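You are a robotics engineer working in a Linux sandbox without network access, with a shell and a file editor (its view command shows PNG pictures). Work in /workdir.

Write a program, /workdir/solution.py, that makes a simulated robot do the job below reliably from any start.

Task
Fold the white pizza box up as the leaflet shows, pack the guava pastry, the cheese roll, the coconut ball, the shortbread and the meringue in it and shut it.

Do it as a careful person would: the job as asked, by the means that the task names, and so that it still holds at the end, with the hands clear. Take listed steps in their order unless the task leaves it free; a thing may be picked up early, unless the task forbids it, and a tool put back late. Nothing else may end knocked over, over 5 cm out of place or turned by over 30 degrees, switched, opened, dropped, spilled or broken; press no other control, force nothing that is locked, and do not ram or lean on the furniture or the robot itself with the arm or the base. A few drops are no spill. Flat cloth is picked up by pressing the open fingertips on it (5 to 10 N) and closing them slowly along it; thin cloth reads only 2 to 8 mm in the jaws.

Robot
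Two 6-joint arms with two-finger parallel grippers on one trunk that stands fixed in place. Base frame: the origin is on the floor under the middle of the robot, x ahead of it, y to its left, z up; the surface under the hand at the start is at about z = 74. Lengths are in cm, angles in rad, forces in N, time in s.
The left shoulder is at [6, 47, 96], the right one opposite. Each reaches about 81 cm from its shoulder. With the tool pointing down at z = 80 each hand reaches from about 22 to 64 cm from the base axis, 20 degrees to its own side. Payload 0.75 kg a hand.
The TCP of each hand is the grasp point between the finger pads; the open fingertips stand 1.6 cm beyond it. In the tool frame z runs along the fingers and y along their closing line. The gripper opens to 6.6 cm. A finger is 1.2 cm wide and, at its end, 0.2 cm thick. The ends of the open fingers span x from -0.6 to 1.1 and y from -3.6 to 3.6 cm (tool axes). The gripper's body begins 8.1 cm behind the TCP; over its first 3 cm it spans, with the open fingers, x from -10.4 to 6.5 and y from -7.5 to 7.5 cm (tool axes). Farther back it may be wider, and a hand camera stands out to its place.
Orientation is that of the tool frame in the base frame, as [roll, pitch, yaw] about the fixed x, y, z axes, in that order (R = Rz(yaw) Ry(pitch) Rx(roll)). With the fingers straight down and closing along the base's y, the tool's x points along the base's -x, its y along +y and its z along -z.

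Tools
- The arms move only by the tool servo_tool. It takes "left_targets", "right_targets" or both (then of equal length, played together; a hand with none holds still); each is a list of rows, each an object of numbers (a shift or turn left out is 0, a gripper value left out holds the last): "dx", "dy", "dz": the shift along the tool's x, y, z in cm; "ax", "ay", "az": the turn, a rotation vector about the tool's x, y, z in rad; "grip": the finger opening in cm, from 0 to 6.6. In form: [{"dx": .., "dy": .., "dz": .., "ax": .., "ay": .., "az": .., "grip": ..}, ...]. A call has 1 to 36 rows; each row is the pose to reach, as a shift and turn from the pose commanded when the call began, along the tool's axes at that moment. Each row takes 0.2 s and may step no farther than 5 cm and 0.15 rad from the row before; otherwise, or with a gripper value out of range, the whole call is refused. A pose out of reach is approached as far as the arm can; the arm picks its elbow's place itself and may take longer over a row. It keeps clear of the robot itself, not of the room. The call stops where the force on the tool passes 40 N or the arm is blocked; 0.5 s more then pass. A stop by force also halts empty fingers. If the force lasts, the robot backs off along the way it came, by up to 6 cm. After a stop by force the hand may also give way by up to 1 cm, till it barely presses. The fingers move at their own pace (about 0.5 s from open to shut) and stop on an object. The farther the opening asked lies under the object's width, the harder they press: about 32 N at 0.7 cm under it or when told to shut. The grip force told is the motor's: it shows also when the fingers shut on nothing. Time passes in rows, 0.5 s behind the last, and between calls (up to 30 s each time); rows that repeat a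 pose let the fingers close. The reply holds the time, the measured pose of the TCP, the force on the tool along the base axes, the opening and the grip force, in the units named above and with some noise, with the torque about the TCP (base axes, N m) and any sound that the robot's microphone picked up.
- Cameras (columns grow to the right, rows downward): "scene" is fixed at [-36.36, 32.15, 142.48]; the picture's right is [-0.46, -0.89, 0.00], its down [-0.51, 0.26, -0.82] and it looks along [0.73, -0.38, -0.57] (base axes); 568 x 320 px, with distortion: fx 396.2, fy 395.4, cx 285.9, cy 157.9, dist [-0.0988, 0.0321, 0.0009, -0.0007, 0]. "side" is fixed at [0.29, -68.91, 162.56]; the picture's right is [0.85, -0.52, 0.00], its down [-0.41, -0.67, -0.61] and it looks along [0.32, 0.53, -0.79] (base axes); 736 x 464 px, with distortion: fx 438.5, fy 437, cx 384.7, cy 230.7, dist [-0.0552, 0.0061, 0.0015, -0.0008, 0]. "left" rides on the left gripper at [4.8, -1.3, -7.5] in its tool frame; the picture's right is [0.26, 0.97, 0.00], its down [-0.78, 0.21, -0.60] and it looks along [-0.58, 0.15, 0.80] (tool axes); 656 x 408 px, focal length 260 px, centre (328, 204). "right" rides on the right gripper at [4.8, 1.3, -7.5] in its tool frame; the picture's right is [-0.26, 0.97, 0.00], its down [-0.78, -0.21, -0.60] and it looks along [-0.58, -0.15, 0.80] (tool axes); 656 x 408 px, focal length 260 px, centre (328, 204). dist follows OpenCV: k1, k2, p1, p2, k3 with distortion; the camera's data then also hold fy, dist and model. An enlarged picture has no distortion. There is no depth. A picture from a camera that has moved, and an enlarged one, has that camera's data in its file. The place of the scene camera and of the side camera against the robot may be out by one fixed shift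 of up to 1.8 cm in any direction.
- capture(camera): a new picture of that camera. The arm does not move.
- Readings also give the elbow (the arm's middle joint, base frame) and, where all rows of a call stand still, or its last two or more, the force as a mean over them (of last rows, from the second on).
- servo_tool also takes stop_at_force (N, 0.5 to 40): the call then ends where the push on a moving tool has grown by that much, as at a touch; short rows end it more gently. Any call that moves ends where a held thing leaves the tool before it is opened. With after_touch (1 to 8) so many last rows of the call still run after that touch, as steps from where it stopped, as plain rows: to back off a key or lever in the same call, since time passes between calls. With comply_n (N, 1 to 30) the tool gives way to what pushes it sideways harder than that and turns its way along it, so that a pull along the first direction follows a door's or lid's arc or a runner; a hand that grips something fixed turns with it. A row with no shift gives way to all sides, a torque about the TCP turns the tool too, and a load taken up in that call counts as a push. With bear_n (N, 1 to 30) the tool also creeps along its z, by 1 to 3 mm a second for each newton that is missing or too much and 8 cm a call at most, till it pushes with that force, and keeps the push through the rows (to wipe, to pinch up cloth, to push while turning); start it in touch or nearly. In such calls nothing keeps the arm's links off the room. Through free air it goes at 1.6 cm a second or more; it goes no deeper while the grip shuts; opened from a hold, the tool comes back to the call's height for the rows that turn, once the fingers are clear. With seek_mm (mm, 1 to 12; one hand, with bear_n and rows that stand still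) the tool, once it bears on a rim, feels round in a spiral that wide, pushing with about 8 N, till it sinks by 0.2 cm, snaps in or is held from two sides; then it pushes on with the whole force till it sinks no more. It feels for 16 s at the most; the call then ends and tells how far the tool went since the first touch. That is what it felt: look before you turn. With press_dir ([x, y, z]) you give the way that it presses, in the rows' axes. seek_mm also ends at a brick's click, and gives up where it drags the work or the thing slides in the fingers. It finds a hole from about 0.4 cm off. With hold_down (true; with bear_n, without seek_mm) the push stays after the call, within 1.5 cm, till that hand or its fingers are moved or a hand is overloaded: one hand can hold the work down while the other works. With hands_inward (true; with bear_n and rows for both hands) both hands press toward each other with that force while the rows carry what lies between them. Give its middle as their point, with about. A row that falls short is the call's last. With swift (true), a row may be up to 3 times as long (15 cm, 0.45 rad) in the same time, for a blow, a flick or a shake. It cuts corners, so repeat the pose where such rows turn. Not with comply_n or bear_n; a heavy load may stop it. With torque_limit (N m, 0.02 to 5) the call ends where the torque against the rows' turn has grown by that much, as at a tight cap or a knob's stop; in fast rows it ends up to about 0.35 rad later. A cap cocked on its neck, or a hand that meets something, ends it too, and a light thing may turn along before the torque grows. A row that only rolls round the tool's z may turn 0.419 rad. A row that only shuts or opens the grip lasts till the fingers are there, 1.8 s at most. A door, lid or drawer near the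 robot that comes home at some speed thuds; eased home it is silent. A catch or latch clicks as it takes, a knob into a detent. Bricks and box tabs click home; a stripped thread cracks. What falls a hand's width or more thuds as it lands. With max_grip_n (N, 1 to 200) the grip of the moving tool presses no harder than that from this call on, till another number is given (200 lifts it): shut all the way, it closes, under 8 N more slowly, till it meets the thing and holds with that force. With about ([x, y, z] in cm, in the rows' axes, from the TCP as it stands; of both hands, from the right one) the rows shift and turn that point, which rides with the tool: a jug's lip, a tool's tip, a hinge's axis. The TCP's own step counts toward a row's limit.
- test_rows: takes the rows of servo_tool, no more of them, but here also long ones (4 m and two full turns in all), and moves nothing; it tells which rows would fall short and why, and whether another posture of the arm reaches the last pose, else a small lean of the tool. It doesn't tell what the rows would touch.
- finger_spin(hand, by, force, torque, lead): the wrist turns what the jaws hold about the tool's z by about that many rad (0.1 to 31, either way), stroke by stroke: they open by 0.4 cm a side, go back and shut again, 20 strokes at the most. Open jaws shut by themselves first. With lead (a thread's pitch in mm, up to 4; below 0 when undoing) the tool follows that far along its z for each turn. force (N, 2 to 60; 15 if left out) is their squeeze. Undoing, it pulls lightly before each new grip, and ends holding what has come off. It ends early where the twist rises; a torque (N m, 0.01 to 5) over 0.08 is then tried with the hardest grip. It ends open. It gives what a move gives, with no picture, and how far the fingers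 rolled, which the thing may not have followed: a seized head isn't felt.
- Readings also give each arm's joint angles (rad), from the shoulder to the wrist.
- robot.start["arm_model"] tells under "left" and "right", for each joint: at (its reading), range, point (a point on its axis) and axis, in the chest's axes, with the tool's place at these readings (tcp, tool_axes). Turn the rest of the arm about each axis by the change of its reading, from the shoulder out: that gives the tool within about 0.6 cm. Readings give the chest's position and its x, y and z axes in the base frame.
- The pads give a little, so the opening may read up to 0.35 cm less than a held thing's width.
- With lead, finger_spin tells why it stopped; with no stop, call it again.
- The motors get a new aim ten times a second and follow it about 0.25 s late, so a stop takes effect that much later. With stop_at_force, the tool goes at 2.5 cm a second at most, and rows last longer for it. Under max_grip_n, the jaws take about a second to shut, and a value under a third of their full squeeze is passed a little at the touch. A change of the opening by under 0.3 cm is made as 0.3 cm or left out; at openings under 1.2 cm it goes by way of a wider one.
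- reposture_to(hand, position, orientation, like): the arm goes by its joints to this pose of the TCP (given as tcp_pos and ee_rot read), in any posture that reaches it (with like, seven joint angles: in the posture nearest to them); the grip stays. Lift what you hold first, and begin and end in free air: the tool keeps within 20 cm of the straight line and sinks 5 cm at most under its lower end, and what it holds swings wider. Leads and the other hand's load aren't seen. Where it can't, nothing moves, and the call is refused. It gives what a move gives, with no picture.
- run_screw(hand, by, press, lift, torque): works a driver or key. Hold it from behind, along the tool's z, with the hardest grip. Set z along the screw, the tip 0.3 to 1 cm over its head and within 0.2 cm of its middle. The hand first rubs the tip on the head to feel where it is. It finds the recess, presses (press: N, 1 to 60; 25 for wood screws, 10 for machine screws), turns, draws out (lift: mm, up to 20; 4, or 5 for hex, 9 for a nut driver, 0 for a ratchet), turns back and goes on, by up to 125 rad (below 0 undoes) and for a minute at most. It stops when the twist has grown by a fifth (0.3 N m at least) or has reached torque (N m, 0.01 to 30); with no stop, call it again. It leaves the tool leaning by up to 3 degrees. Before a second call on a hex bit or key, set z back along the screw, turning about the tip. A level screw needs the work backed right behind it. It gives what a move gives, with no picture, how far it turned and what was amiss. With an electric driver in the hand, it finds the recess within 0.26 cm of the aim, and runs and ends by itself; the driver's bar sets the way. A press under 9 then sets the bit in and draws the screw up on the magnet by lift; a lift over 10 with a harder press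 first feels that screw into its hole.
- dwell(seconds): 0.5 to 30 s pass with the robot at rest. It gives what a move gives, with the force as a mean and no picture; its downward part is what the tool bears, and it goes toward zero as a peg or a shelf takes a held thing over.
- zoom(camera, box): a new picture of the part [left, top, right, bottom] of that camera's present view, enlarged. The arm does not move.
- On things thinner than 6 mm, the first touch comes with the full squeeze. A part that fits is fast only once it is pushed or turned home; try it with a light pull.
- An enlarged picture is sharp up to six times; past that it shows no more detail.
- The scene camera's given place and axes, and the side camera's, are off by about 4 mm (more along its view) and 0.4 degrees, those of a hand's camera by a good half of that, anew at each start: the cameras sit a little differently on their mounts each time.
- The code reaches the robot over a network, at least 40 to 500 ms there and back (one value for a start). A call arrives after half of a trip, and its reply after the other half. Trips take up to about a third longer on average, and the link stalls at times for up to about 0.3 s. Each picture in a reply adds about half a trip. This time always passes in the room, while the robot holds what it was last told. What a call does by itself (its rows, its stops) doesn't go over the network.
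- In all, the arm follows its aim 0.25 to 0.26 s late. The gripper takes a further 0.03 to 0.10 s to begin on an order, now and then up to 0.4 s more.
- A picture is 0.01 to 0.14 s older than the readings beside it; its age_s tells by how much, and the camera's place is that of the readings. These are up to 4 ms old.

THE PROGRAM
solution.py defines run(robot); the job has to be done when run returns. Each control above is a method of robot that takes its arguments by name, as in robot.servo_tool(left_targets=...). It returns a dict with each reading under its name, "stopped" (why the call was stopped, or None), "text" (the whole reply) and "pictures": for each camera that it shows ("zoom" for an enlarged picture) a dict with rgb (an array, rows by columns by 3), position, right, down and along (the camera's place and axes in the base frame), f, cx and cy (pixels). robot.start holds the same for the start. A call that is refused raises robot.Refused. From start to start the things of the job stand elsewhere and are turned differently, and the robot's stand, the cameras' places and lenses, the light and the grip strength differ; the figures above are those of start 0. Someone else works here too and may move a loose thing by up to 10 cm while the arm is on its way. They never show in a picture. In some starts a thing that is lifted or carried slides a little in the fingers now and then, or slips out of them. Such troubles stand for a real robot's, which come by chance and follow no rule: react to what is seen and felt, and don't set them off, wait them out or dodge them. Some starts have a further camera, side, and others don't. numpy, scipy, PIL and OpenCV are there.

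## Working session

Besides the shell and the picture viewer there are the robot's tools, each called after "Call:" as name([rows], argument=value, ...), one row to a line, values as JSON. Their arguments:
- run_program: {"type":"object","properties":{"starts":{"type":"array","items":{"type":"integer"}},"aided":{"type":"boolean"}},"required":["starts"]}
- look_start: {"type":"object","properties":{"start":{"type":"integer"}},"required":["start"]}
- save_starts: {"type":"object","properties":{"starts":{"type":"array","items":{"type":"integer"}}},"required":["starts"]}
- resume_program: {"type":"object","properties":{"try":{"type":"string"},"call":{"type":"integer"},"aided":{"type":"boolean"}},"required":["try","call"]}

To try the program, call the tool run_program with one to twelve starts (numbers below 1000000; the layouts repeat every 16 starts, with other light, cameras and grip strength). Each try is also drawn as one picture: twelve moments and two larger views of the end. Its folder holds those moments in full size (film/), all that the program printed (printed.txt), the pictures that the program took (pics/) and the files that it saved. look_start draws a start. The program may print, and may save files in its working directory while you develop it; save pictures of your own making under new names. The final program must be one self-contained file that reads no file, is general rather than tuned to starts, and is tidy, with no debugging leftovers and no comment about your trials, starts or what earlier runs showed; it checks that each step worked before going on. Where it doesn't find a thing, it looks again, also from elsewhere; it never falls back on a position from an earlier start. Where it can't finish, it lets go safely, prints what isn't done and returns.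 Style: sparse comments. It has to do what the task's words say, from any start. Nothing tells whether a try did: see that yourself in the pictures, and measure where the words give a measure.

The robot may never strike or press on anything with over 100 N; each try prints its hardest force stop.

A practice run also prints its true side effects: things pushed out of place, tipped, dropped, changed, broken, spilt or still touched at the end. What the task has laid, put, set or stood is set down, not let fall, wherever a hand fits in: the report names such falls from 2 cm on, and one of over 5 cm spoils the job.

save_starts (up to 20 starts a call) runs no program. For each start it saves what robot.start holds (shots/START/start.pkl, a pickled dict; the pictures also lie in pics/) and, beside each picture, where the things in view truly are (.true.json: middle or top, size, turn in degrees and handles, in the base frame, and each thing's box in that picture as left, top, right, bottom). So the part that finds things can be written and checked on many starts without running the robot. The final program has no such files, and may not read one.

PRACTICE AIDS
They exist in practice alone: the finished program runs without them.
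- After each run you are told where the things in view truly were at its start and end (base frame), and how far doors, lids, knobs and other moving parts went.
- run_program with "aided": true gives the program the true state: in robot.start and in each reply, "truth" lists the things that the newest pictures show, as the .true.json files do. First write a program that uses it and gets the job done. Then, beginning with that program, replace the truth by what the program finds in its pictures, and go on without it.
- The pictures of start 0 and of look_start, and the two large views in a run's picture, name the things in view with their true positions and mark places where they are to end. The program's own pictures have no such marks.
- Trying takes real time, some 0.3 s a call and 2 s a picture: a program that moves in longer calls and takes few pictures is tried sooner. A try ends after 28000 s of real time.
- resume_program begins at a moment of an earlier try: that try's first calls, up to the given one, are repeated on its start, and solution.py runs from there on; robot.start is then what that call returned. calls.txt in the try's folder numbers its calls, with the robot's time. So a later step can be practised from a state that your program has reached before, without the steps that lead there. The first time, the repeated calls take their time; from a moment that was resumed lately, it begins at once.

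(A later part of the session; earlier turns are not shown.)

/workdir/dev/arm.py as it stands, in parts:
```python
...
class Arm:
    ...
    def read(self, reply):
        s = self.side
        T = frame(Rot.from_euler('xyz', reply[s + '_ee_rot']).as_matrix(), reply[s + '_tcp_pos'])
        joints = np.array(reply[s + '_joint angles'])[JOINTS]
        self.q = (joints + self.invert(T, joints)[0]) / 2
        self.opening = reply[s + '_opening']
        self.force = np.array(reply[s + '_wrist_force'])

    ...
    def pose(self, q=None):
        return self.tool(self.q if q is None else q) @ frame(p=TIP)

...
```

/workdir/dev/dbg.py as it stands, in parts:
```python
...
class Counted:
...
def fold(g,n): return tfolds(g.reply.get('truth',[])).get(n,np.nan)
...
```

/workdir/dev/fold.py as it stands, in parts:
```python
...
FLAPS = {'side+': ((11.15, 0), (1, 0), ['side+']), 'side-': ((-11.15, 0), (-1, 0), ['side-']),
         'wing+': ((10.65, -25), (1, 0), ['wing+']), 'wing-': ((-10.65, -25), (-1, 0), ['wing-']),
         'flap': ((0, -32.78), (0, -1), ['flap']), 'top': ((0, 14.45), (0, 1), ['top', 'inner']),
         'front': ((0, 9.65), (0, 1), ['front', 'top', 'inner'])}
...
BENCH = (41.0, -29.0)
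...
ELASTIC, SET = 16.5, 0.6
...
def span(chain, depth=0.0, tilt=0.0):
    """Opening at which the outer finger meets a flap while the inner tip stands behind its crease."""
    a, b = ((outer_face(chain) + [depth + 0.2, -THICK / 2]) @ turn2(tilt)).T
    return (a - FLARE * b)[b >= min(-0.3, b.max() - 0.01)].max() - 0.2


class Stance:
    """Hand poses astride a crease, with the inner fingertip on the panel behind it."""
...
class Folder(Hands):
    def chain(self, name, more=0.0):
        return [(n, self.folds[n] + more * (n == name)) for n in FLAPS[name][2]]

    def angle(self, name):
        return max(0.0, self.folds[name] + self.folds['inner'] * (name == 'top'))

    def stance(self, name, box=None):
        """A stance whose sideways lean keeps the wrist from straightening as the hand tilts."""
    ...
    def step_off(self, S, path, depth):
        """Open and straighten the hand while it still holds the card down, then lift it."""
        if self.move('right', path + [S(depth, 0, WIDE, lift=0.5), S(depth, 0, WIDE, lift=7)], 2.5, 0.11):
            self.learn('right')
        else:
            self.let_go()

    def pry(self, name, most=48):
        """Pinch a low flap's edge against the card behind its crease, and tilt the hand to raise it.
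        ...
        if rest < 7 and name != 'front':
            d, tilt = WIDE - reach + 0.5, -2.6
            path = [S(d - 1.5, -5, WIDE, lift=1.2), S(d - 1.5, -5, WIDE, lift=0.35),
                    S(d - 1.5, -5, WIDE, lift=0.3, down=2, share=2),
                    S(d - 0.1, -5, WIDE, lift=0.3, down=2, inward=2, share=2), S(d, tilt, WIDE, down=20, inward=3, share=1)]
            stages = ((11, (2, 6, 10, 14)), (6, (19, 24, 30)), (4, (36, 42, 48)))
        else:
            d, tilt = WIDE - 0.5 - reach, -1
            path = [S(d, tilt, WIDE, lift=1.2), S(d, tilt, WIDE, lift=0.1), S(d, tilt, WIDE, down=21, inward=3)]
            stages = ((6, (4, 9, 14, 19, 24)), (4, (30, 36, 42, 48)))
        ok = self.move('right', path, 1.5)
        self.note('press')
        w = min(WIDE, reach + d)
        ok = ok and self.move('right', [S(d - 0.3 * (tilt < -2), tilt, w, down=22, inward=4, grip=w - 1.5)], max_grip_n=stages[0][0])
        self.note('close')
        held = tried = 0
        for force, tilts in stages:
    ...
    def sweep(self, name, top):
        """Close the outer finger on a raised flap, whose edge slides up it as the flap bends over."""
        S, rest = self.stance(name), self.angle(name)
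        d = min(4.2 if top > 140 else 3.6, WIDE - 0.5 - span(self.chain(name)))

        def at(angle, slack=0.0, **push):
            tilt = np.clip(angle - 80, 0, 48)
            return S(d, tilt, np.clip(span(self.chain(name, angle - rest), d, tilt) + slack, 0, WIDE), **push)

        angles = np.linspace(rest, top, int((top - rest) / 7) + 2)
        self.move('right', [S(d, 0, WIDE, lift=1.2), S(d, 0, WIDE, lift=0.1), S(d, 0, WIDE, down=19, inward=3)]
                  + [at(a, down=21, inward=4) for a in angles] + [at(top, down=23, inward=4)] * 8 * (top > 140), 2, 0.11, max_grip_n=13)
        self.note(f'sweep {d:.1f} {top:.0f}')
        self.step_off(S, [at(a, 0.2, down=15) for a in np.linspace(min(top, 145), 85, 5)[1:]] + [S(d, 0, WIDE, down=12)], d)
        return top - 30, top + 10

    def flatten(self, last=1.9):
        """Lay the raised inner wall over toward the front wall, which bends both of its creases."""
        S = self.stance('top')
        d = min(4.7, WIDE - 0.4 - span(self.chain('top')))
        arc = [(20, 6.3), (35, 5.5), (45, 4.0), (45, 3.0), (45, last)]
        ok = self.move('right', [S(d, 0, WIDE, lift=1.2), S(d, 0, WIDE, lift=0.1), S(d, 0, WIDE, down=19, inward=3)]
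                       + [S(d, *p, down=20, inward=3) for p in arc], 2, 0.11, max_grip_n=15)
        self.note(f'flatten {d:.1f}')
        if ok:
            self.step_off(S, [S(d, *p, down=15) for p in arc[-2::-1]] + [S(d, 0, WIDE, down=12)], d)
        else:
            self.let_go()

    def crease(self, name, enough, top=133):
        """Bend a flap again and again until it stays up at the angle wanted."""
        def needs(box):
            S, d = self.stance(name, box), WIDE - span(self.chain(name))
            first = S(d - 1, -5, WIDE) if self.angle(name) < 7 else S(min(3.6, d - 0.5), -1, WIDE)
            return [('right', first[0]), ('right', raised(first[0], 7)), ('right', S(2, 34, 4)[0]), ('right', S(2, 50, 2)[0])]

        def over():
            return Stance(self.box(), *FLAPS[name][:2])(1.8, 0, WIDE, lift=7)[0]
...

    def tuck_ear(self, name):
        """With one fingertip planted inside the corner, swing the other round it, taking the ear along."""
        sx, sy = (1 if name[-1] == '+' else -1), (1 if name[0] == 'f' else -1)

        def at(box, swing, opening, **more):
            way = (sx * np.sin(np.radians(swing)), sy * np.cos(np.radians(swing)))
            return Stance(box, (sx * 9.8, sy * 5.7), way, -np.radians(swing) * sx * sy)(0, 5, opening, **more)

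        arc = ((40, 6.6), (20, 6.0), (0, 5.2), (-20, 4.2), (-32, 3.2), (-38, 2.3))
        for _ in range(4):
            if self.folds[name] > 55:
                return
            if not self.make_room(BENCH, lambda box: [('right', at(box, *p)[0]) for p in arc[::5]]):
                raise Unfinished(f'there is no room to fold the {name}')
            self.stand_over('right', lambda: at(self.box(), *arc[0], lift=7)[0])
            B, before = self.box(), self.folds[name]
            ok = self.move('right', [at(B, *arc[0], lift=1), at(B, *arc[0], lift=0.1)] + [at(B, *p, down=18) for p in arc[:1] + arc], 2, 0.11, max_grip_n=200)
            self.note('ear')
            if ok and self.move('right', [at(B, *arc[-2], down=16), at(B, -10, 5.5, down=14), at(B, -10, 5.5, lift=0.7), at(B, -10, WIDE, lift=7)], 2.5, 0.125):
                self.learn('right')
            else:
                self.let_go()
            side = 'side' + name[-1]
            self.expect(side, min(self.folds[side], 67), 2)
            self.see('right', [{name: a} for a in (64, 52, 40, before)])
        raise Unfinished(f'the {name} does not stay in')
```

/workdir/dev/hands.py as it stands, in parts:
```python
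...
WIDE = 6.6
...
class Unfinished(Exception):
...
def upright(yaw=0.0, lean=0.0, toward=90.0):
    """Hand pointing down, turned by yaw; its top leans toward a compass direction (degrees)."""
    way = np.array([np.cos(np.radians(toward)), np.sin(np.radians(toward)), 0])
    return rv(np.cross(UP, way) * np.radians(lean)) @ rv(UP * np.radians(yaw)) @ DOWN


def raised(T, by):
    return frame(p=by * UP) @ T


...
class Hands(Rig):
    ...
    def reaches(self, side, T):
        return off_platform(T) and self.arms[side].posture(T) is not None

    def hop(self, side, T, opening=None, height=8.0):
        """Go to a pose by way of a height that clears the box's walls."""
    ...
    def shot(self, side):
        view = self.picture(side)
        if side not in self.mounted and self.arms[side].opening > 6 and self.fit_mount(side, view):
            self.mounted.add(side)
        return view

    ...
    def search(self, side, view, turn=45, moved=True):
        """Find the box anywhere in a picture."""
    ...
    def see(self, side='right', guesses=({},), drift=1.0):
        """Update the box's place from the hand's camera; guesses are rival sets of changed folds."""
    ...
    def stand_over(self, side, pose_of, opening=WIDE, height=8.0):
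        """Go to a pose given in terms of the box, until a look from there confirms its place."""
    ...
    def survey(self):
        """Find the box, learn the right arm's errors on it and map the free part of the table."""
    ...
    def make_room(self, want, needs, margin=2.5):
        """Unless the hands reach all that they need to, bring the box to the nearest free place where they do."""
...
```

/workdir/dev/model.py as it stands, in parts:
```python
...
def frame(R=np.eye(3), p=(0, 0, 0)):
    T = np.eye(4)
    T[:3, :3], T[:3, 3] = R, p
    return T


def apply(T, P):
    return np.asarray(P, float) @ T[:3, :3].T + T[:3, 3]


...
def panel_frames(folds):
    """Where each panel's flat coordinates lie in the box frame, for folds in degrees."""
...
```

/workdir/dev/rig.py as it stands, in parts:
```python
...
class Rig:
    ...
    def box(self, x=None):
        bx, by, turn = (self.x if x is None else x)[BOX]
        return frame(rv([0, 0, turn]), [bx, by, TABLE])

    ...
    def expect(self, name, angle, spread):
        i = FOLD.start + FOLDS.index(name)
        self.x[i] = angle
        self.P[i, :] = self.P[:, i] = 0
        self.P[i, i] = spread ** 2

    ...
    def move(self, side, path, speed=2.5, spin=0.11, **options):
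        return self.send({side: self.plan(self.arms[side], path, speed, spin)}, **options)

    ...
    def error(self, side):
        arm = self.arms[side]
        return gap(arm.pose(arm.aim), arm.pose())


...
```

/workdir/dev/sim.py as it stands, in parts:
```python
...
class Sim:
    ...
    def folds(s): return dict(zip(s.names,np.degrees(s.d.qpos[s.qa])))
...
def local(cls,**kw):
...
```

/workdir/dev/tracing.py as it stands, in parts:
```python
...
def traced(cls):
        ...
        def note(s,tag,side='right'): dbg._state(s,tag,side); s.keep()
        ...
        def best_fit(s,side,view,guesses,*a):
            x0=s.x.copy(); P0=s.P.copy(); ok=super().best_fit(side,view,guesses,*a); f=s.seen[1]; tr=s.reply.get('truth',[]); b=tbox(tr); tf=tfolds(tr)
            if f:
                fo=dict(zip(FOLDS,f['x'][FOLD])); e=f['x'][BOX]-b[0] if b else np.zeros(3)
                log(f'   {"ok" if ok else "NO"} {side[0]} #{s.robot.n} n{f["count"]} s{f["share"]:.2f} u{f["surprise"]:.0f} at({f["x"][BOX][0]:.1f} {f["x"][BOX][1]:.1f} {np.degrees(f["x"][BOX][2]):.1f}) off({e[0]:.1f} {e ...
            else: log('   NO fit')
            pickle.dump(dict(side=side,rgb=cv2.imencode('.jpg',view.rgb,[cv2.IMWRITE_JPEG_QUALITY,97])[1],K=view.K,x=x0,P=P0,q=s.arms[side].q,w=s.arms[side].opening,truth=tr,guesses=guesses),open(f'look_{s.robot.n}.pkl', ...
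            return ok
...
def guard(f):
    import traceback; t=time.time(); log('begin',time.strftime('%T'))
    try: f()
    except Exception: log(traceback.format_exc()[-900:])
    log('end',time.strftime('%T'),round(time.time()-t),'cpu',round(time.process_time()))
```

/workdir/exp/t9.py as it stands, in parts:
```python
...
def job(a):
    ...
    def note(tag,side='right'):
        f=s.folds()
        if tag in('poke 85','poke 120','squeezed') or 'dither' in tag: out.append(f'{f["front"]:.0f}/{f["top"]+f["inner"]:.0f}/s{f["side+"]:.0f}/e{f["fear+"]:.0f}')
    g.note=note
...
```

```bash
cd /workdir
cat > dev/roll.py <<'EOF'
from fold import *

GRASP, PRESS = 4.0, -5.5
ROLLING = (35.0, -21.0)
PARK = {'right': frame(upright(0), (30, -48, 102)), 'left': frame(upright(-60), (33, 18, 98))}


class Roller(Folder):
    def park(self, side):
        self.hop(side, PARK[side], WIDE, 20)

    def learn_left(self):
        """Look at the box from several sides with the left hand, to learn that arm's errors."""
        self.park('right')
        self.park('left')
        good = 0
        for p, yaw, lean, toward in (((-2, 18, 21), -90, 5, 110), ((-4, 13, 16), -20, 15, 120), ((-4, 8, 14), 60, 32, 120),
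                                     ((-5, 13, 12), -90, 25, 115), ((-5, 12, 12), -150, 25, 115), ((-5, 9, 12), -90, 35, 120)):
            T = self.box() @ frame(upright(yaw, lean, toward), p)
            if self.reaches('left', T):
                self.hop('left', T, WIDE, 14)
                view = self.shot('left')
                good += self.best_fit('left', view, [self.x]) if good else self.search('left', view, 12, False)
                self.note('learn', 'left')
        self.park('left')
        if good < 2:
            raise Unfinished('the left hand does not see the box')

    def poke(self, box, fold, clear=0.0, force=0.0):
        """The left hand's shut tips on the inner wall, with the front wall upright and the rest folded this far."""
        top = min(fold, 95)
        F = panel_frames({'front': 88, 'top': top, 'inner': fold - top})['inner']
        normal = -F[:3, 2]
        R = upright(-90, np.interp(fold, [60, 135], [42, 28]), np.interp(fold, [60, 135], [115, 128]))
        off = THICK / 2 + abs(normal @ R[:, :2]) @ [0.5, 0.2] + clear
        T = frame(R, apply(F, [PRESS, 18.9, 0]) + off * normal)
        return box @ T, 0.0, np.r_[box[:3, :3] @ (-force * normal), 0, 0, 0]

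    def roll_in(self, up=85.0):
        B, rest = self.box(), self.folds['front']
        S, left = Stance(B, (GRASP, 9.65), (0, 1)), self.arms['left']
        d = min(2.6, WIDE - 0.45 - span(self.chain('front')))

        def hold(depth, tilt, front=up, **more):
            return S(depth, tilt, min(WIDE, span([('front', front), ('top', 70)], depth, tilt) - 0.1), **more)

        self.hop('right', S(d, 0, WIDE, lift=10)[0], WIDE, 10)
        self.move('right', [S(d, 0, WIDE, lift=1.2), S(d, 0, WIDE, lift=0.1), S(d, 0, WIDE, down=19, inward=3)]
                  + [hold(d, np.interp(a, [rest, rest + 15, up], [0, 8, 9]), a, down=20, inward=4)
                     for a in np.linspace(rest, up, 9)], 2, max_grip_n=15)
        self.note('raised')
        self.move('right', [hold(d, t, down=20, inward=4) for t in (10, 20, 30, 40, 47)], 2, 0.09)
        self.note('tilted')
        self.hop('left', self.poke(B, 45, 6)[0], 0, 16)
        self.note('near', 'left')
        self.move('left', [self.poke(B, 45, 1)] + [self.poke(B, f, force=2) for f in (55, 65, 75, 85)], 0.8)
        self.note('poke 85', 'left')
        for attempt in range(4):
            for low in ((98, 102, 106, 110, 112) if attempt == 0 else (108, 111, 114, 114)):
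                self.move('left', [self.poke(B, low, force=4)] * 2 + [self.poke(B, 88 + 0.65 * (low - 98))] * 2, 0.8)
                self.note(f'dither {low}', 'left')
            self.move('left', [self.poke(B, f, force=4) for f in (105, 112, 120, 120)], 0.6)
            self.note('poke 120', 'left')
            if self.error('left')[2] < 0.6:
                break
        self.move('right', [hold(d, 47, lift=0.4)] + [hold(*p, lift=0.5) for p in ((3.4, 40), (4.2, 30), (4.9, 15), (5.3, 0))], 1.5, 0.09)
        self.note('regrasp')
        self.move('left', [self.poke(B, f, force=6) for f in (130, 138)], 0.6)
        self.note('poke 140', 'left')
        self.move('right', [hold(k, 0, 89, lift=0.6) for k in (4.5, 3.8, 3.1)], 0.4, max_grip_n=200)
        self.note('closing')
        T = left.pose(left.aim)
        self.move('left', [(T @ frame(p=[0, 0, -by]), 0) for by in (1, 9)])
        self.note('left off', 'left')
        for k, t in ((2.4, 0), (1.8, 2), (1.4, 3), (1.1, 4), (0.9, 5)):
            self.move('right', [hold(k, t, 90, lift=0.6)], 0.4)
            self.note(f'close {k}')
        self.move('right', [hold(0.9, 5, 90, lift=0.6, grip=0)] * 4, 0.4)
        self.note('squeezed')
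        self.move('right', [S(1.2, 0, 1.8, lift=0.8), S(2, 0, 3.5, lift=1), S(3.5, 0, 6.6, lift=1), S(3.5, 0, 6.6, lift=10)], 2)
        self.note('free')
        self.park('left')

    def ready_to_roll(self):
        def needs(box):
            S = Stance(box, (GRASP, 9.65), (0, 1))
            return ([('right', S(*p, lift=h)[0]) for *p, h in ((2.6, 0, WIDE, 10), (2.6, 0, WIDE, 0), (2.6, 47, 5, 0), (0.9, 5, 1, 0))]
                    + [('left', self.poke(box, *p)[0]) for p in ((45, 6), (85, -1), (112, -1), (140, -1), (140, 3))])

        if not self.make_room(ROLLING, needs):
            raise Unfinished('there is no room to roll the front wall in')
        self.learn_left()
        self.stand_over('right', lambda: self.lookout('front'), height=11)
EOF
python - <<'EOF'
s=open('/workdir/dev/fold.py').read()
a=s.index("    def crease(self"); b=s.index("    def tuck_ear")
s=s[:a]+'''    def lookout(self, name):
        """Where the hand stands to look at a flap."""
        depth, lift = (6.5, 10) if name == 'front' else (4.5, 7.5) if name == 'top' else (1.8, 7)
        return Stance(self.box(), *FLAPS[name][:2])(depth, 0, WIDE, lift=lift)[0]

    def judge(self, name, low, high):
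        """See where a flap has come to rest."""
        angles = np.linspace(low, high + 2, int((high - low) / 9) + 2)
        guesses = [{name: a} for a in angles]
        if name == 'front':
            guesses = [{'front': a, 'top': t, **{e: max(self.folds[e], 56 + a / 3) for e in ('fear+', 'fear-')}}
                       for a in angles for t in (self.folds['top'], self.folds['top'] - 9)]
        self.hop('right', self.lookout(name), WIDE, 10 if name == 'front' else 7)
        self.see('right', guesses, 1.3)

    def crease(self, name, enough, top=133):
        """Bend a flap again and again until it stays up at the angle wanted."""
        def needs(box):
            S, d = self.stance(name, box), WIDE - span(self.chain(name))
            first = S(d - 1, -5, WIDE) if self.angle(name) < 7 else S(min(3.6, d - 0.5), -1, WIDE)
            return [('right', first[0]), ('right', raised(first[0], 7)), ('right', S(2, 34, 4)[0]), ('right', S(2, 50, 2)[0])]

        deep = 0
        for _ in range(10):
            if self.angle(name) >= enough - 5 * deep:
                return
            if not self.make_room(BENCH, needs):
                raise Unfinished(f'there is no room to fold the {name}')
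            if np.linalg.norm(gap(self.lookout(name), self.arms['right'].pose()) * [1, 1, 0.5, 9, 9, 9]) > 3.5:
                self.stand_over('right', lambda: self.lookout(name), height=10 if self.folds['top'] > 30 else 8)
                continue
            before = self.angle(name)
            if name == 'front':
                peaks = self.pry(name, 48 if before < 15 else 42)
            elif before < 30:
                peaks = self.pry(name)
            elif before < 58:
                peaks = self.sweep(name, 133)
            else:
                peaks, deep = self.flatten(name) if name != 'side' + name[-1] else self.sweep(name, top), deep + 1
            self.note('up')
            self.judge(name, *np.maximum(before, SET * (np.array(peaks) - ELASTIC)))
        raise Unfinished(f'the {name} does not stay up')

'''+s[b:]
a=s.index("    def flatten(self"); b=s.index("    def lookout")
s=s[:a]+'''    def flatten(self, name):
        """Lay a raised flap right over onto the card behind its crease."""
        S = self.stance(name)
        d = min(4.7, WIDE - 0.4 - span(self.chain(name)))
        arc = [(20, 6.3), (35, 5.5), (45, 4.0), (45, 3.0), (45, 1.9)]
        ok = self.move('right', [S(d, 0, WIDE, lift=7), S(d, 0, WIDE, lift=1.2), S(d, 0, WIDE, lift=0.1), S(d, 0, WIDE, down=19, inward=3)]
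                       + [S(d, *p, down=20, inward=3) for p in arc], 2, 0.11, max_grip_n=15)
        self.note(f'flatten {d:.1f}')
        self.step_off(S, [S(d, *p, down=15) for p in arc[-2::-1]] + [S(d, 0, WIDE, down=12)], d)
        return 125, 165

'''+s[b:]
s=s.replace("S(depth, 0, WIDE, lift=7)], 2.5, 0.11):","S(depth, 0, WIDE, lift=7 + 3 * (self.folds['top'] > 70))], 2.5, 0.11):")
s=s.replace("""path = [S(d, tilt, WIDE, lift=1.2), S(d, tilt, WIDE, lift=0.1), S(d, tilt, WIDE, down=21, inward=3)]""",
"""path = [S(d, tilt, WIDE, lift=k) for k in (10 if name == 'front' else 6, 1.2, 0.1)] + [S(d, tilt, WIDE, down=21, inward=3)]""")
s=s.replace("""        self.move('right', [S(d, 0, WIDE, lift=1.2), S(d, 0, WIDE, lift=0.1), S(d, 0, WIDE, down=19, inward=3)]
                  + [at(a,""","""        self.move('right', [S(d, 0, WIDE, lift=k) for k in (6, 1.2, 0.1)] + [S(d, 0, WIDE, down=19, inward=3)]
                  + [at(a,""")
s=s.replace("return max(0.0, self.folds[name] + self.folds['inner'] * (name == 'top'))","return max(0.0, self.folds[name])")
s=s.replace("self.expect(side, min(self.folds[side], 67), 2)","self.expect(side, self.folds[side] - 2, 4)")
open('/workdir/dev/fold.py','w').write(s)
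EOF
cat > solution.py <<'EOF'
import sys; sys.path[:0]=['/workdir/dev','/workdir/exp']
from tracing import *
from roll import *
def run(robot):
    g=traced(Roller)(Counted(robot))
    def go():
        g.survey()
        for n in ('side+','side-'): g.crease(n,78,147)
        for n in ('fear+','bear+','bear-','fear-'): g.tuck_ear(n)
        g.note('EARS')
        g.crease('top',73)
        g.note('TOP')
        g.crease('front',37)
        g.note('FRONT')
        g.ready_to_roll()
        g.note('READY')
        g.roll_in()
        g.stand_over('right', lambda: g.lookout('front'), height=11)
        g.note('END')
    guard(go)
EOF
cat > exp/t10.py <<'EOF'
import sys; sys.path[:0]=['/workdir/dev']
import dbg,sim,time
from tracing import *
from roll import *
s,g=sim.local(traced(Roller),muc=.45,box=(41,-29,0),rest={'side+':82,'side-':82,'fear+':65,'fear-':65,'bear+':62,'bear-':62},peaks={'side+':160,'side-':160})
g.shot=lambda side:None; g.search=lambda *a:True; g.best_fit=lambda *a:True
g.crease('top',73); g.crease('front',37); g.ready_to_roll(); g.roll_in(); print(s.touch,s.d.time)
EOF
python exp/t10.py 2>&1 | cut -c1-200 | sed 's/bear[+-]=[0-9]* *//g; s/fear-=[0-9]* *//; s/side-=[0-9]* *//' | tail -70
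```

```text
press     #2 t5 r (-0.1 19.7 0.0) (-0.1 13.1 0.3) e(-0.1 0.5 0.0) F(13 18 22) w6.63/1 box(41.0 -29.0 0.0 0.0 0.0) side+=82 fear+=65 
close     #3 t6 r (-0.1 19.7 0.0) (-0.1 13.1 0.3) e(-0.1 0.2 0.0) F(-12 -7 24) w6.61/11 box(41.0 -29.0 0.0 0.0 0.0) side+=82 fear+=65 
tilt      #4 t7 r (-0.1 19.4 1.9) (-0.1 13.1 0.3) e(-0.1 -0.0 -0.0) F(11 14 18) w6.47/11 box(41.0 -29.0 0.0 0.0 0.0) top=11 inner=11 side+=82 fear+=65 
tilt      #5 t9 r (-0.1 18.5 3.5) (-0.1 13.1 0.4) e(-0.1 0.0 -0.0) F(11 12 17) w6.19/6 box(41.0 -29.0 0.0 0.0 0.0) top=26 inner=16 side+=82 fear+=65 
tilt      #6 t11 r (-0.1 16.9 4.7) (-0.1 13.1 0.4) e(-0.1 0.0 0.0) F(4 7 27) w5.78/4 box(41.0 -29.0 0.0 0.0 0.0) top=46 inner=18 side+=82 fear+=65 
up        #7 t15 r (-0.0 19.8 7.4) (-0.0 13.2 7.4) e(-0.0 0.0 0.2) F(-3 -4 -5) w6.60/0 box(41.0 -29.1 0.1 0.0 0.0) top=13 side+=82 fear+=65 
press     #9 t19 r (-0.1 19.9 0.1) (-0.1 13.3 0.3) e(-0.1 -0.1 -0.0) F(2 5 27) w6.59/0 box(41.0 -29.1 0.1 0.0 0.0) top=13 side+=82 fear+=65 
close     #10 t20 r (-0.0 19.5 0.1) (-0.1 13.4 0.3) e(-0.1 -0.1 -0.0) F(8 13 25) w6.13/6 box(41.0 -29.1 0.1 0.0 0.0) top=14 side+=82 fear+=65 
tilt      #11 t22 r (-0.0 18.6 2.7) (-0.1 13.4 0.4) e(-0.1 0.0 0.0) F(10 12 19) w5.74/6 box(41.0 -29.1 0.1 0.0 0.0) top=35 inner=12 side+=82 fear+=65 
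tilt      #12 t24 r (-0.0 16.8 4.3) (-0.0 13.3 0.4) e(-0.0 0.1 0.1) F(3 6 28) w5.15/4 box(41.0 -29.1 0.1 0.0 0.0) top=49 inner=29 side+=82 fear+=65 
up        #13 t28 r (-0.0 20.0 7.3) (-0.0 13.4 7.3) e(-0.0 0.0 0.0) F(-3 -4 -5) w6.60/0 box(40.9 -29.2 0.1 0.0 0.0) top=14 inner=4 side+=82 fear+=65 
press     #15 t32 r (-0.1 19.8 0.1) (-0.1 13.2 0.3) e(-0.1 -0.1 -0.0) F(2 5 27) w6.59/0 box(40.9 -29.2 0.1 0.0 0.0) top=14 inner=4 side+=82 fear+=65 
close     #16 t33 r (-0.0 19.3 0.1) (-0.1 13.2 0.3) e(-0.1 -0.1 -0.0) F(8 13 25) w6.12/6 box(40.9 -29.2 0.1 0.0 0.0) top=14 inner=5 side+=82 fear+=65 
tilt      #17 t35 r (-0.0 18.3 2.6) (-0.0 13.2 0.4) e(-0.0 -0.0 -0.0) F(10 11 19) w5.60/6 box(40.9 -29.2 0.1 0.0 0.0) top=34 inner=20 side+=82 fear+=65 
tilt      #18 t37 r (-0.0 16.4 4.0) (-0.0 13.2 0.4) e(-0.0 0.0 0.0) F(3 6 27) w4.80/4 box(40.9 -29.2 0.1 0.0 0.0) top=46 inner=42 side+=82 fear+=65 
up        #19 t41 r (-0.0 19.8 7.3) (-0.0 13.2 7.3) e(-0.0 0.0 0.0) F(-3 -4 -5) w6.60/0 box(40.9 -29.2 0.2 0.0 0.0) top=19 inner=17 side+=82 fear+=65 
press     #21 t44 r (-0.1 19.0 0.1) (-0.1 12.5 0.3) e(-0.1 -0.1 -0.0) F(2 5 27) w6.59/0 box(40.9 -29.3 0.2 0.0 0.0) top=19 inner=17 side+=82 fear+=65 
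close     #22 t45 r (0.0 17.4 0.1) (-0.1 12.5 0.3) e(-0.0 -0.6 -0.0) F(2 5 29) w4.96/6 box(40.9 -29.2 0.2 0.0 0.0) top=29 inner=25 side+=82 fear+=65 
tilt      #23 t47 r (-0.0 14.7 1.3) (-0.0 12.5 0.4) e(-0.0 -0.9 -0.4) F(7 5 20) w2.36/0 box(40.9 -29.2 0.2 0.0 0.0) top=69 inner=39 side+=82 fear+=65 
up        #24 t50 r (-0.0 19.1 7.3) (-0.0 12.5 7.3) e(-0.0 0.0 0.0) F(-3 -3 -5) w6.60/0 box(40.8 -29.6 0.4 0.0 0.0) top=30 inner=17 side+=82 fear+=65 
sweep 2.6 133 #26 t57 r (-0.1 12.9 1.5) (-0.1 11.9 0.4) e(-0.1 0.1 -0.0) F(4 7 25) w1.51/0 box(40.8 -29.7 0.4 0.0 0.0) top=115 inner=35 side+=82 fear+=84 
up        #27 t62 r (0.0 18.4 7.3) (-0.0 11.8 7.3) e(-0.0 0.0 0.0) F(-3 -3 -5) w6.60/0 box(40.7 -30.0 0.5 0.0 0.0) top=55 inner=16 side+=82 fear+=64 
sweep 3.6 133 #29 t68 r (-0.1 13.2 3.2) (-0.1 11.1 1.4) e(0.0 0.0 0.0) F(-1 -0 2) w2.77/2 box(40.8 -33.2 0.9 0.0 0.0) front=12 top=63 inner=20 side+=78 fear+=62 for
up        #30 t73 r (0.0 17.3 7.1) (0.0 10.7 7.1) e(0.0 -0.1 -0.2) F(-3 -3 -5) w6.60/0 box(40.7 -33.5 1.1 0.0 0.0) front=9 top=57 inner=17 side+=78 fear+=62 
sweep 3.6 133 #32 t79 r (0.1 13.1 3.3) (0.1 11.2 1.6) e(0.0 0.0 0.0) F(-2 0 3) w2.57/0 box(40.8 -36.3 1.5 0.0 0.0) front=15 top=66 inner=21 side+=77 fear+=62 force 
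up        #33 t84 r (0.0 17.4 7.2) (0.0 10.8 7.2) e(0.0 -0.1 -0.1) F(-3 -3 -6) w6.60/0 box(40.7 -36.9 1.9 0.0 0.0) front=11 top=57 inner=18 side+=77 fear+=61 
sweep 3.6 133 #35 t90 r (0.1 13.4 3.2) (0.1 11.1 1.5) e(0.0 0.0 0.0) F(-2 -0 3) w2.85/6 box(40.7 -37.1 1.9 0.0 0.0) front=34 top=86 inner=16 side+=77 fear+=69 force
up        #36 t94 r (-0.0 17.5 7.3) (-0.0 10.9 7.3) e(-0.0 0.0 0.0) F(-2 -2 -6) w6.60/0 box(40.7 -38.8 2.7 0.0 0.0) front=11 top=57 inner=17 side+=77 fear+=63 
sweep 3.6 133 #38 t100 r (0.1 13.3 3.2) (0.1 11.1 1.5) e(0.0 0.0 0.0) F(-2 -0 3) w2.87/7 box(40.7 -39.0 2.6 0.0 0.0) front=35 top=86 inner=16 side+=77 fear+=69 forc
up        #39 t105 r (-0.0 17.5 7.3) (-0.0 10.9 7.3) e(-0.0 0.0 -0.0) F(-2 -2 -6) w6.60/0 box(40.6 -40.0 3.2 0.0 0.0) front=11 top=57 inner=17 side+=78 fear+=64 
Traceback (most recent call last):
  File "/workdir/exp/t10.py", line 7, in <module>
    g.crease('top',73); g.crease('front',37); g.ready_to_roll(); g.roll_in(); print(s.touch,s.d.time)
    ~~~~~~~~^^^^^^^^^^
  File "/workdir/dev/fold.py", line 191, in crease
    raise Unfinished(f'the {name} does not stay up')
hands.Unfinished: the top does not stay up
```

```bash
cd /workdir; for r in 029_start8 030_start11 030_start15 031_start8; do echo == $r; grep -E "top=|inner=" runs/$r/log.txt | cut -c1-220 | sed 's/bear[+-]=[0-9!]* *//g; s/fear-=[0-9!]* *//; s/side-=[0-9!]* *//' | head -24; done
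```

```text
== 029_start8
tilt      #90 t204 r (-0.3 17.9 2.4) (-0.2 12.0 0.3) e(-0.3 -0.0 -0.1) F(3 9 20) w6.26/11 box(45.3 -30.2 -2.0 0.0 0.0) inner=15 top=15 fear+=62 side+=64 
tilt      #91 t207 r (-0.5 15.7 4.0) (-0.4 12.5 0.4) e(-0.4 0.3 -0.3) F(6 8 21) w4.89/9 box(45.2 -31.1 -1.0 0.1 0.0) inner=11 top=41 fear+=62 side+=64 
up        #92 t211 r (-0.1 18.6 6.9) (-0.0 12.0 7.0) e(-0.0 -0.1 -0.3) F(1 -0 -4) w6.58/0 box(45.1 -31.4 -2.0 0.1 0.0) top=16 fear+=62 side+=64 
   NO r #93 n22 s0.12 u0 at(44.4 -28.8 -2.6) off(-0.7 2.6 -0.6) top=7!16 inner=7!-0
   NO r #93 n87 s0.10 u3 at(53.0 -23.9 -7.7) off(7.9 7.5 -5.7) top=11!16 inner=11!-0
   ok r #95 n556 s0.96 u1 at(44.2 -30.7 -1.0) off(-0.9 0.7 1.0) top=8!16 inner=8!-0
   ok r #97 n118 s0.89 u0 at(44.3 -31.0 -1.2) off(-0.8 0.4 0.8) top=9!16 inner=7!-0
press     #98 t224 r (0.2 19.8 0.0) (0.2 13.2 0.2) e(0.2 -0.2 -0.1) F(4 7 27) w6.53/0 box(45.1 -31.4 -2.0 0.0 0.0) top=16 fear+=62 side+=64 
close     #99 t225 r (0.2 19.3 0.1) (0.1 13.2 0.2) e(0.2 -0.1 -0.1) F(6 8 16) w6.12/8 box(45.1 -31.4 -2.0 0.0 0.0) top=16 fear+=62 side+=64 
tilt      #100 t227 r (0.2 18.7 2.2) (0.2 13.4 0.3) e(0.2 -0.1 -0.1) F(4 7 16) w5.55/8 box(45.1 -31.5 -1.0 0.0 0.0) inner=7 top=35 fear+=62 side+=64 
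tilt      #101 t229 r (0.1 16.7 3.9) (0.1 13.6 0.4) e(0.1 0.2 -0.1) F(6 7 19) w4.65/8 box(45.1 -32.3 0.0 0.0 0.0) inner=15 top=53 fear+=62 side+=64 
up        #102 t233 r (-0.1 20.0 6.9) (-0.1 13.4 7.0) e(-0.1 0.0 -0.3) F(-0 1 -4) w6.60/0 box(45.0 -32.5 0.0 0.1 0.0) top=21 fear+=62 side+=64 
   ok r #103 n96 s0.88 u2 at(44.2 -32.0 -0.1) off(-0.8 0.5 -0.1) top=12!21 inner=10!-1
press     #104 t236 r (0.0 19.5 0.0) (-0.0 13.0 0.2) e(-0.0 -0.2 -0.1) F(-2 0 25) w6.53/0 box(45.0 -32.5 0.0 0.1 0.0) top=21 fear+=62 side+=64 
close     #105 t238 r (0.0 19.0 0.1) (-0.0 13.0 0.2) e(0.0 -0.2 -0.1) F(1 5 17) w6.09/8 box(45.0 -32.5 0.0 0.1 0.0) top=21 fear+=62 side+=64 
tilt      #106 t240 r (-0.0 18.2 2.1) (-0.0 13.2 0.3) e(-0.0 -0.2 -0.1) F(2 6 13) w5.32/5 box(45.0 -32.7 0.0 0.1 0.0) inner=7 top=41 fear+=62 side+=64 
tilt      #107 t242 r (-0.1 16.3 3.7) (-0.0 13.3 0.4) e(-0.0 0.1 -0.1) F(3 6 20) w4.43/8 box(45.1 -33.5 1.0 0.0 0.0) inner=13 top=60 fear+=62 side+=64 
up        #108 t246 r (0.0 19.8 7.1) (0.1 13.2 7.1) e(0.0 0.0 -0.2) F(-0 -1 -4) w6.60/0 box(45.1 -33.6 1.0 0.1 0.0) top=28 fear+=62 side+=64 
   ok r #109 n99 s0.88 u2 at(44.3 -33.1 0.8) off(-0.8 0.5 -0.2) top=16!28 inner=13!0
press     #110 t250 r (0.1 19.2 0.1) (0.0 12.6 0.2) e(0.0 -0.3 -0.1) F(0 4 25) w6.55/0 box(45.1 -33.6 1.0 0.1 0.0) top=28 fear+=62 side+=64 
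close     #111 t251 r (0.0 18.1 0.1) (-0.0 12.6 0.2) e(0.0 -0.5 -0.1) F(4 5 15) w5.50/4 box(45.1 -33.6 1.0 0.1 0.0) inner=3 top=37 fear+=62 side+=64 
tilt      #112 t253 r (0.1 15.9 1.4) (0.1 12.6 0.3) e(0.1 -1.1 -0.4) F(3 3 13) w3.49/0 box(45.1 -33.6 1.0 0.1 0.0) inner=11 top=75 fear+=62 side+=64 
up        #113 t256 r (-0.0 19.4 7.2) (-0.0 12.8 7.2) e(-0.0 -0.0 -0.1) F(3 2 -3) w6.60/0 box(45.0 -33.8 0.0 0.1 0.0) top=36 fear+=62 side+=64 
   ok r #114 n105 s0.87 u2 at(44.0 -33.4 0.7) off(-1.0 0.4 0.7) top=21!36 inner=19!1
== 030_start11
tilt      #31 t58 r (0.3 18.9 2.7) (0.3 13.3 0.3) e(0.3 -0.5 -0.2) F(5 9 14) w6.08/6 box(41.5 -26.3 -11.0 0.1 0.0) inner=14 top=19
tilt      #32 t62 r (0.3 17.1 4.4) (0.3 13.3 0.3) e(0.3 -0.5 -0.2) F(4 5 18) w5.58/5 box(41.5 -26.4 -11.0 0.1 0.0) inner=14 top=46
up        #33 t67 r (0.3 20.1 7.4) (0.3 13.5 7.5) e(0.3 -0.2 0.1) F(-1 -2 -4) w6.59/0 box(41.3 -26.7 -11.0 0.1 0.0) top=20
   ok r #34 n111 s0.91 u1 at(40.6 -26.7 -11.1) off(-0.7 0.0 -0.1) top=12!20 inner=10!0 wing+=20
   ok r #36 n47 s0.76 u0 at(41.0 -26.6 -11.2) off(-0.3 0.1 -0.2) top=12 inner=10!0 wing+=20!0
   ok r #41 n42 s0.72 u1 at(40.0 -26.5 -11.3) off(-1.4 0.2 -0.3) top=12 inner=10!0 flap=30!0 wing+=19!0
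   ok r #43 n135 s0.95 u2 at(40.8 -26.9 -11.0) off(-0.6 -0.2 -0.0) top=12!20 inner=10!0 flap=30 wing+=18
press d1.2 N7 P22 i4 #44 t87 r (-16.5 -0.1 -0.0) (-9.9 -0.1 0.2) e(0.1 -0.1 -0.1) F(2 1 21) w6.59/0 box(41.4 -26.7 -11.0 0.0 0.0) top=20
close     #45 t88 r (-15.9 -0.2 -0.0) (-9.9 -0.2 0.2) e(0.1 -0.2 -0.1) F(-8 -5 21) w5.98/6 box(41.4 -26.7 -11.0 0.0 0.0) top=20
tilt      #46 t91 r (-13.6 -0.5 1.7) (-10.5 -0.5 0.3) e(0.6 -0.5 -0.5) F(-2 -2 7) w3.35/0 box(40.8 -26.8 -10.0 0.0 0.0) top=20
up        #47 t94 r (-16.3 0.1 7.6) (-9.7 0.1 7.7) e(0.3 0.1 0.4) F(-0 -0 -5) w6.59/0 box(41.7 -26.8 -11.0 0.0 0.0) top=20
   ok r #48 n119 s0.84 u1 at(41.0 -27.0 -11.1) off(-0.7 -0.2 -0.1) top=12!20 inner=10!0 flap=29 wing+=18 
   ok r #50 n54 s1.00 u0 at(41.0 -26.9 -11.1) off(-0.7 -0.1 -0.1) top=12!20 inner=10!0 flap=29 wing+=18 
shifted   #52 t103 r (2.8 3.4 6.7) (2.8 -3.1 6.7) e(-0.2 0.2 -0.1) F(-1 0 -4) w6.59/0 box(41.9 -28.6 -11.0 0.0 0.0) top=20
   ok r #53 n54 s1.00 u0 at(41.3 -28.7 -11.0) off(-0.6 -0.1 0.0) top=12!20 inner=10!0 flap=29 wing+=18 
   ok r #55 n54 s1.00 u0 at(41.2 -28.7 -11.0) off(-0.7 -0.1 -0.0) top=12!20 inner=10!0 flap=29 wing+=18 
shifted   #57 t109 r (2.8 3.5 6.7) (2.8 -3.1 6.7) e(-0.2 0.2 -0.1) F(-1 -1 -4) w6.59/0 box(41.9 -28.6 -11.0 0.0 0.0) top=20
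   ok r #58 n53 s1.00 u0 at(41.2 -28.7 -11.0) off(-0.7 -0.1 0.0) top=12!20 inner=10!0 flap=29 wing+=18 
   ok r #60 n54 s1.00 u0 at(41.3 -28.7 -10.9) off(-0.6 -0.1 0.1) top=12!20 inner=10!0 flap=29 wing+=18 
shifted   #62 t115 r (3.0 3.4 6.8) (3.0 -3.2 6.8) e(-0.0 0.1 0.1) F(-1 0 -4) w6.59/0 box(41.9 -28.6 -11.0 0.0 0.0) top=20
   ok r #63 n54 s1.00 u0 at(41.3 -28.7 -11.0) off(-0.6 -0.1 0.0) top=12!20 inner=10!0 flap=29 wing+=18 
   ok r #65 n54 s1.00 u0 at(41.3 -28.8 -11.0) off(-0.6 -0.2 -0.0) top=12!20 inner=10!0 flap=29 wing+=18 
shifted   #67 t121 r (2.9 3.4 6.7) (3.0 -3.2 6.7) e(-0.0 0.1 -0.0) F(0 -1 -4) w6.59/0 box(41.9 -28.6 -11.0 0.0 0.0) top=20
   ok r #68 n53 s1.00 u0 at(41.4 -28.7 -11.0) off(-0.5 -0.1 -0.0) top=12!20 inner=10!0 flap=29 wing+=18 
== 030_start15
== 031_start8
flatten 4.7 #118 t273 r (-0.1 11.0 1.6) (-0.1 9.8 0.4) e(-0.1 0.1 -0.1) F(5 6 18) w1.71/0 box(45.0 -34.2 1.0 0.1 0.0) inner=9 top=150 fear+=92 side+=64 
up        #119 t277 r (0.1 16.3 7.2) (0.1 9.8 7.2) e(0.1 0.0 -0.1) F(1 0 -3) w6.59/0 box(45.0 -34.3 1.0 0.1 0.0) top=78 fear+=63 side+=64 
   ok r #120 n166 s0.90 u0 at(44.2 -33.8 1.1) off(-0.8 0.5 0.1) front=1 top=69!78 inner=10!2
press     #121 t281 r (0.0 15.5 0.1) (-0.1 8.9 0.2) e(-0.0 -0.2 -0.1) F(2 3 25) w6.54/0 box(45.0 -34.3 1.0 0.1 0.0) top=78 fear+=63 side+=64 
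close     #122 t282 r (0.0 14.5 0.1) (-0.0 9.0 0.2) e(-0.0 -0.4 -0.1) F(4 5 26) w5.57/4 box(45.0 -34.3 1.0 0.1 0.0) top=87 fear+=63 side+=64 
tilt      #123 t285 r (-0.2 13.5 2.5) (-0.2 8.7 0.4) e(-0.2 -0.3 -0.0) F(2 6 11) w5.27/5 box(44.9 -34.7 1.0 0.0 0.0) front=26 top=89 fear+=64 side+=64 
tilt      #124 t288 r (-0.1 11.9 4.1) (-0.1 8.7 0.4) e(-0.1 0.1 0.1) F(2 6 24) w4.90/3 box(44.9 -34.9 2.0 0.0 0.0) front=50 top=92 fear+=87 side+=64 
up        #125 t292 r (0.1 15.4 7.4) (0.0 8.9 7.4) e(0.0 0.1 0.1) F(0 0 -4) w6.47/0 box(44.9 -35.2 2.0 0.1 0.0) top=78 front=21 fear+=63 side+=64 
   ok r #126 n176 s1.00 u2 at(44.1 -34.7 2.1) off(-0.8 0.5 0.1) front=22 top=69!78 inner=9!0 fear+=63 
press     #127 t296 r (-0.1 14.2 0.1) (-0.2 7.8 0.2) e(-0.1 -0.3 -0.1) F(1 4 26) w6.42/0 box(44.9 -35.2 2.0 0.0 0.0) front=21 top=78 fear+=63 side+=64 
close     #128 t298 r (-0.1 13.9 0.1) (-0.2 7.8 0.2) e(-0.2 -0.2 -0.0) F(1 5 25) w6.10/4 box(44.9 -35.2 2.0 0.0 0.0) front=21 top=78 fear+=63 side+=64 
tilt      #129 t300 r (-0.2 12.7 2.6) (-0.1 7.7 0.4) e(-0.2 -0.1 -0.0) F(5 7 14) w5.44/5 box(44.9 -35.3 2.0 0.0 0.0) front=56 top=76 fear+=81 side+=64 
tilt      #130 t303 r (-0.2 10.6 3.7) (-0.2 7.7 0.5) e(-0.2 -0.0 0.0) F(3 6 19) w4.39/3 box(44.9 -35.4 2.0 0.0 0.0) front=90 top=61 fear+=116 side+=66 
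up        #131 t308 r (-0.2 14.3 7.5) (-0.2 7.7 7.5) e(-0.2 -0.0 0.3) F(0 0 -5) w6.56/0 box(44.8 -36.1 2.0 0.0 0.0) top=65 front=45 fear+=65 side+=66 
   NO r #132 n112 s0.63 u3 at(44.0 -36.0 2.7) off(-0.8 0.1 0.7) front=38!45 top=67 inner=10!-0 fear+=70!65 
   NO r #132 n112 s0.63 u3 at(44.0 -36.0 2.7) off(-0.8 0.1 0.7) front=38!45 top=67 inner=10!-0 fear+=70!65 
   NO r #132 n65 s0.26 u2 at(52.6 -39.1 2.8) off(7.8 -3.0 0.8) front=34!45 top=70!65 inner=9!-0 fear+=67 
   ok r #134 n660 s0.84 u3 at(44.0 -35.5 2.7) off(-0.8 0.6 0.7) front=37!45 top=69!65 inner=9!-0 fear+=66 
   NO r #136 n158 s0.56 u1 at(44.0 -35.6 2.5) off(-0.8 0.5 0.5) front=38!45 top=69!65 inner=9!-0
   NO r #136 n158 s0.56 u1 at(44.0 -35.6 2.5) off(-0.8 0.5 0.5) front=38!45 top=69!65 inner=9!-0
   NO r #136 n65 s0.12 u1 at(57.1 -17.6 -19.2) off(12.3 18.5 -21.2) front=37!45 top=69!65 inner=9!-0
   ok r #138 n674 s0.88 u1 at(44.0 -35.5 2.7) off(-0.8 0.6 0.7) front=38!45 top=68!65 inner=9!-0
   NO r #140 n162 s0.56 u1 at(44.0 -35.6 2.4) off(-0.8 0.5 0.4) front=39!45 top=68!65 inner=9!-0
   NO r #140 n165 s0.56 u1 at(44.0 -35.6 2.4) off(-0.8 0.5 0.4) front=39!45 top=68!65 inner=9!-0
```

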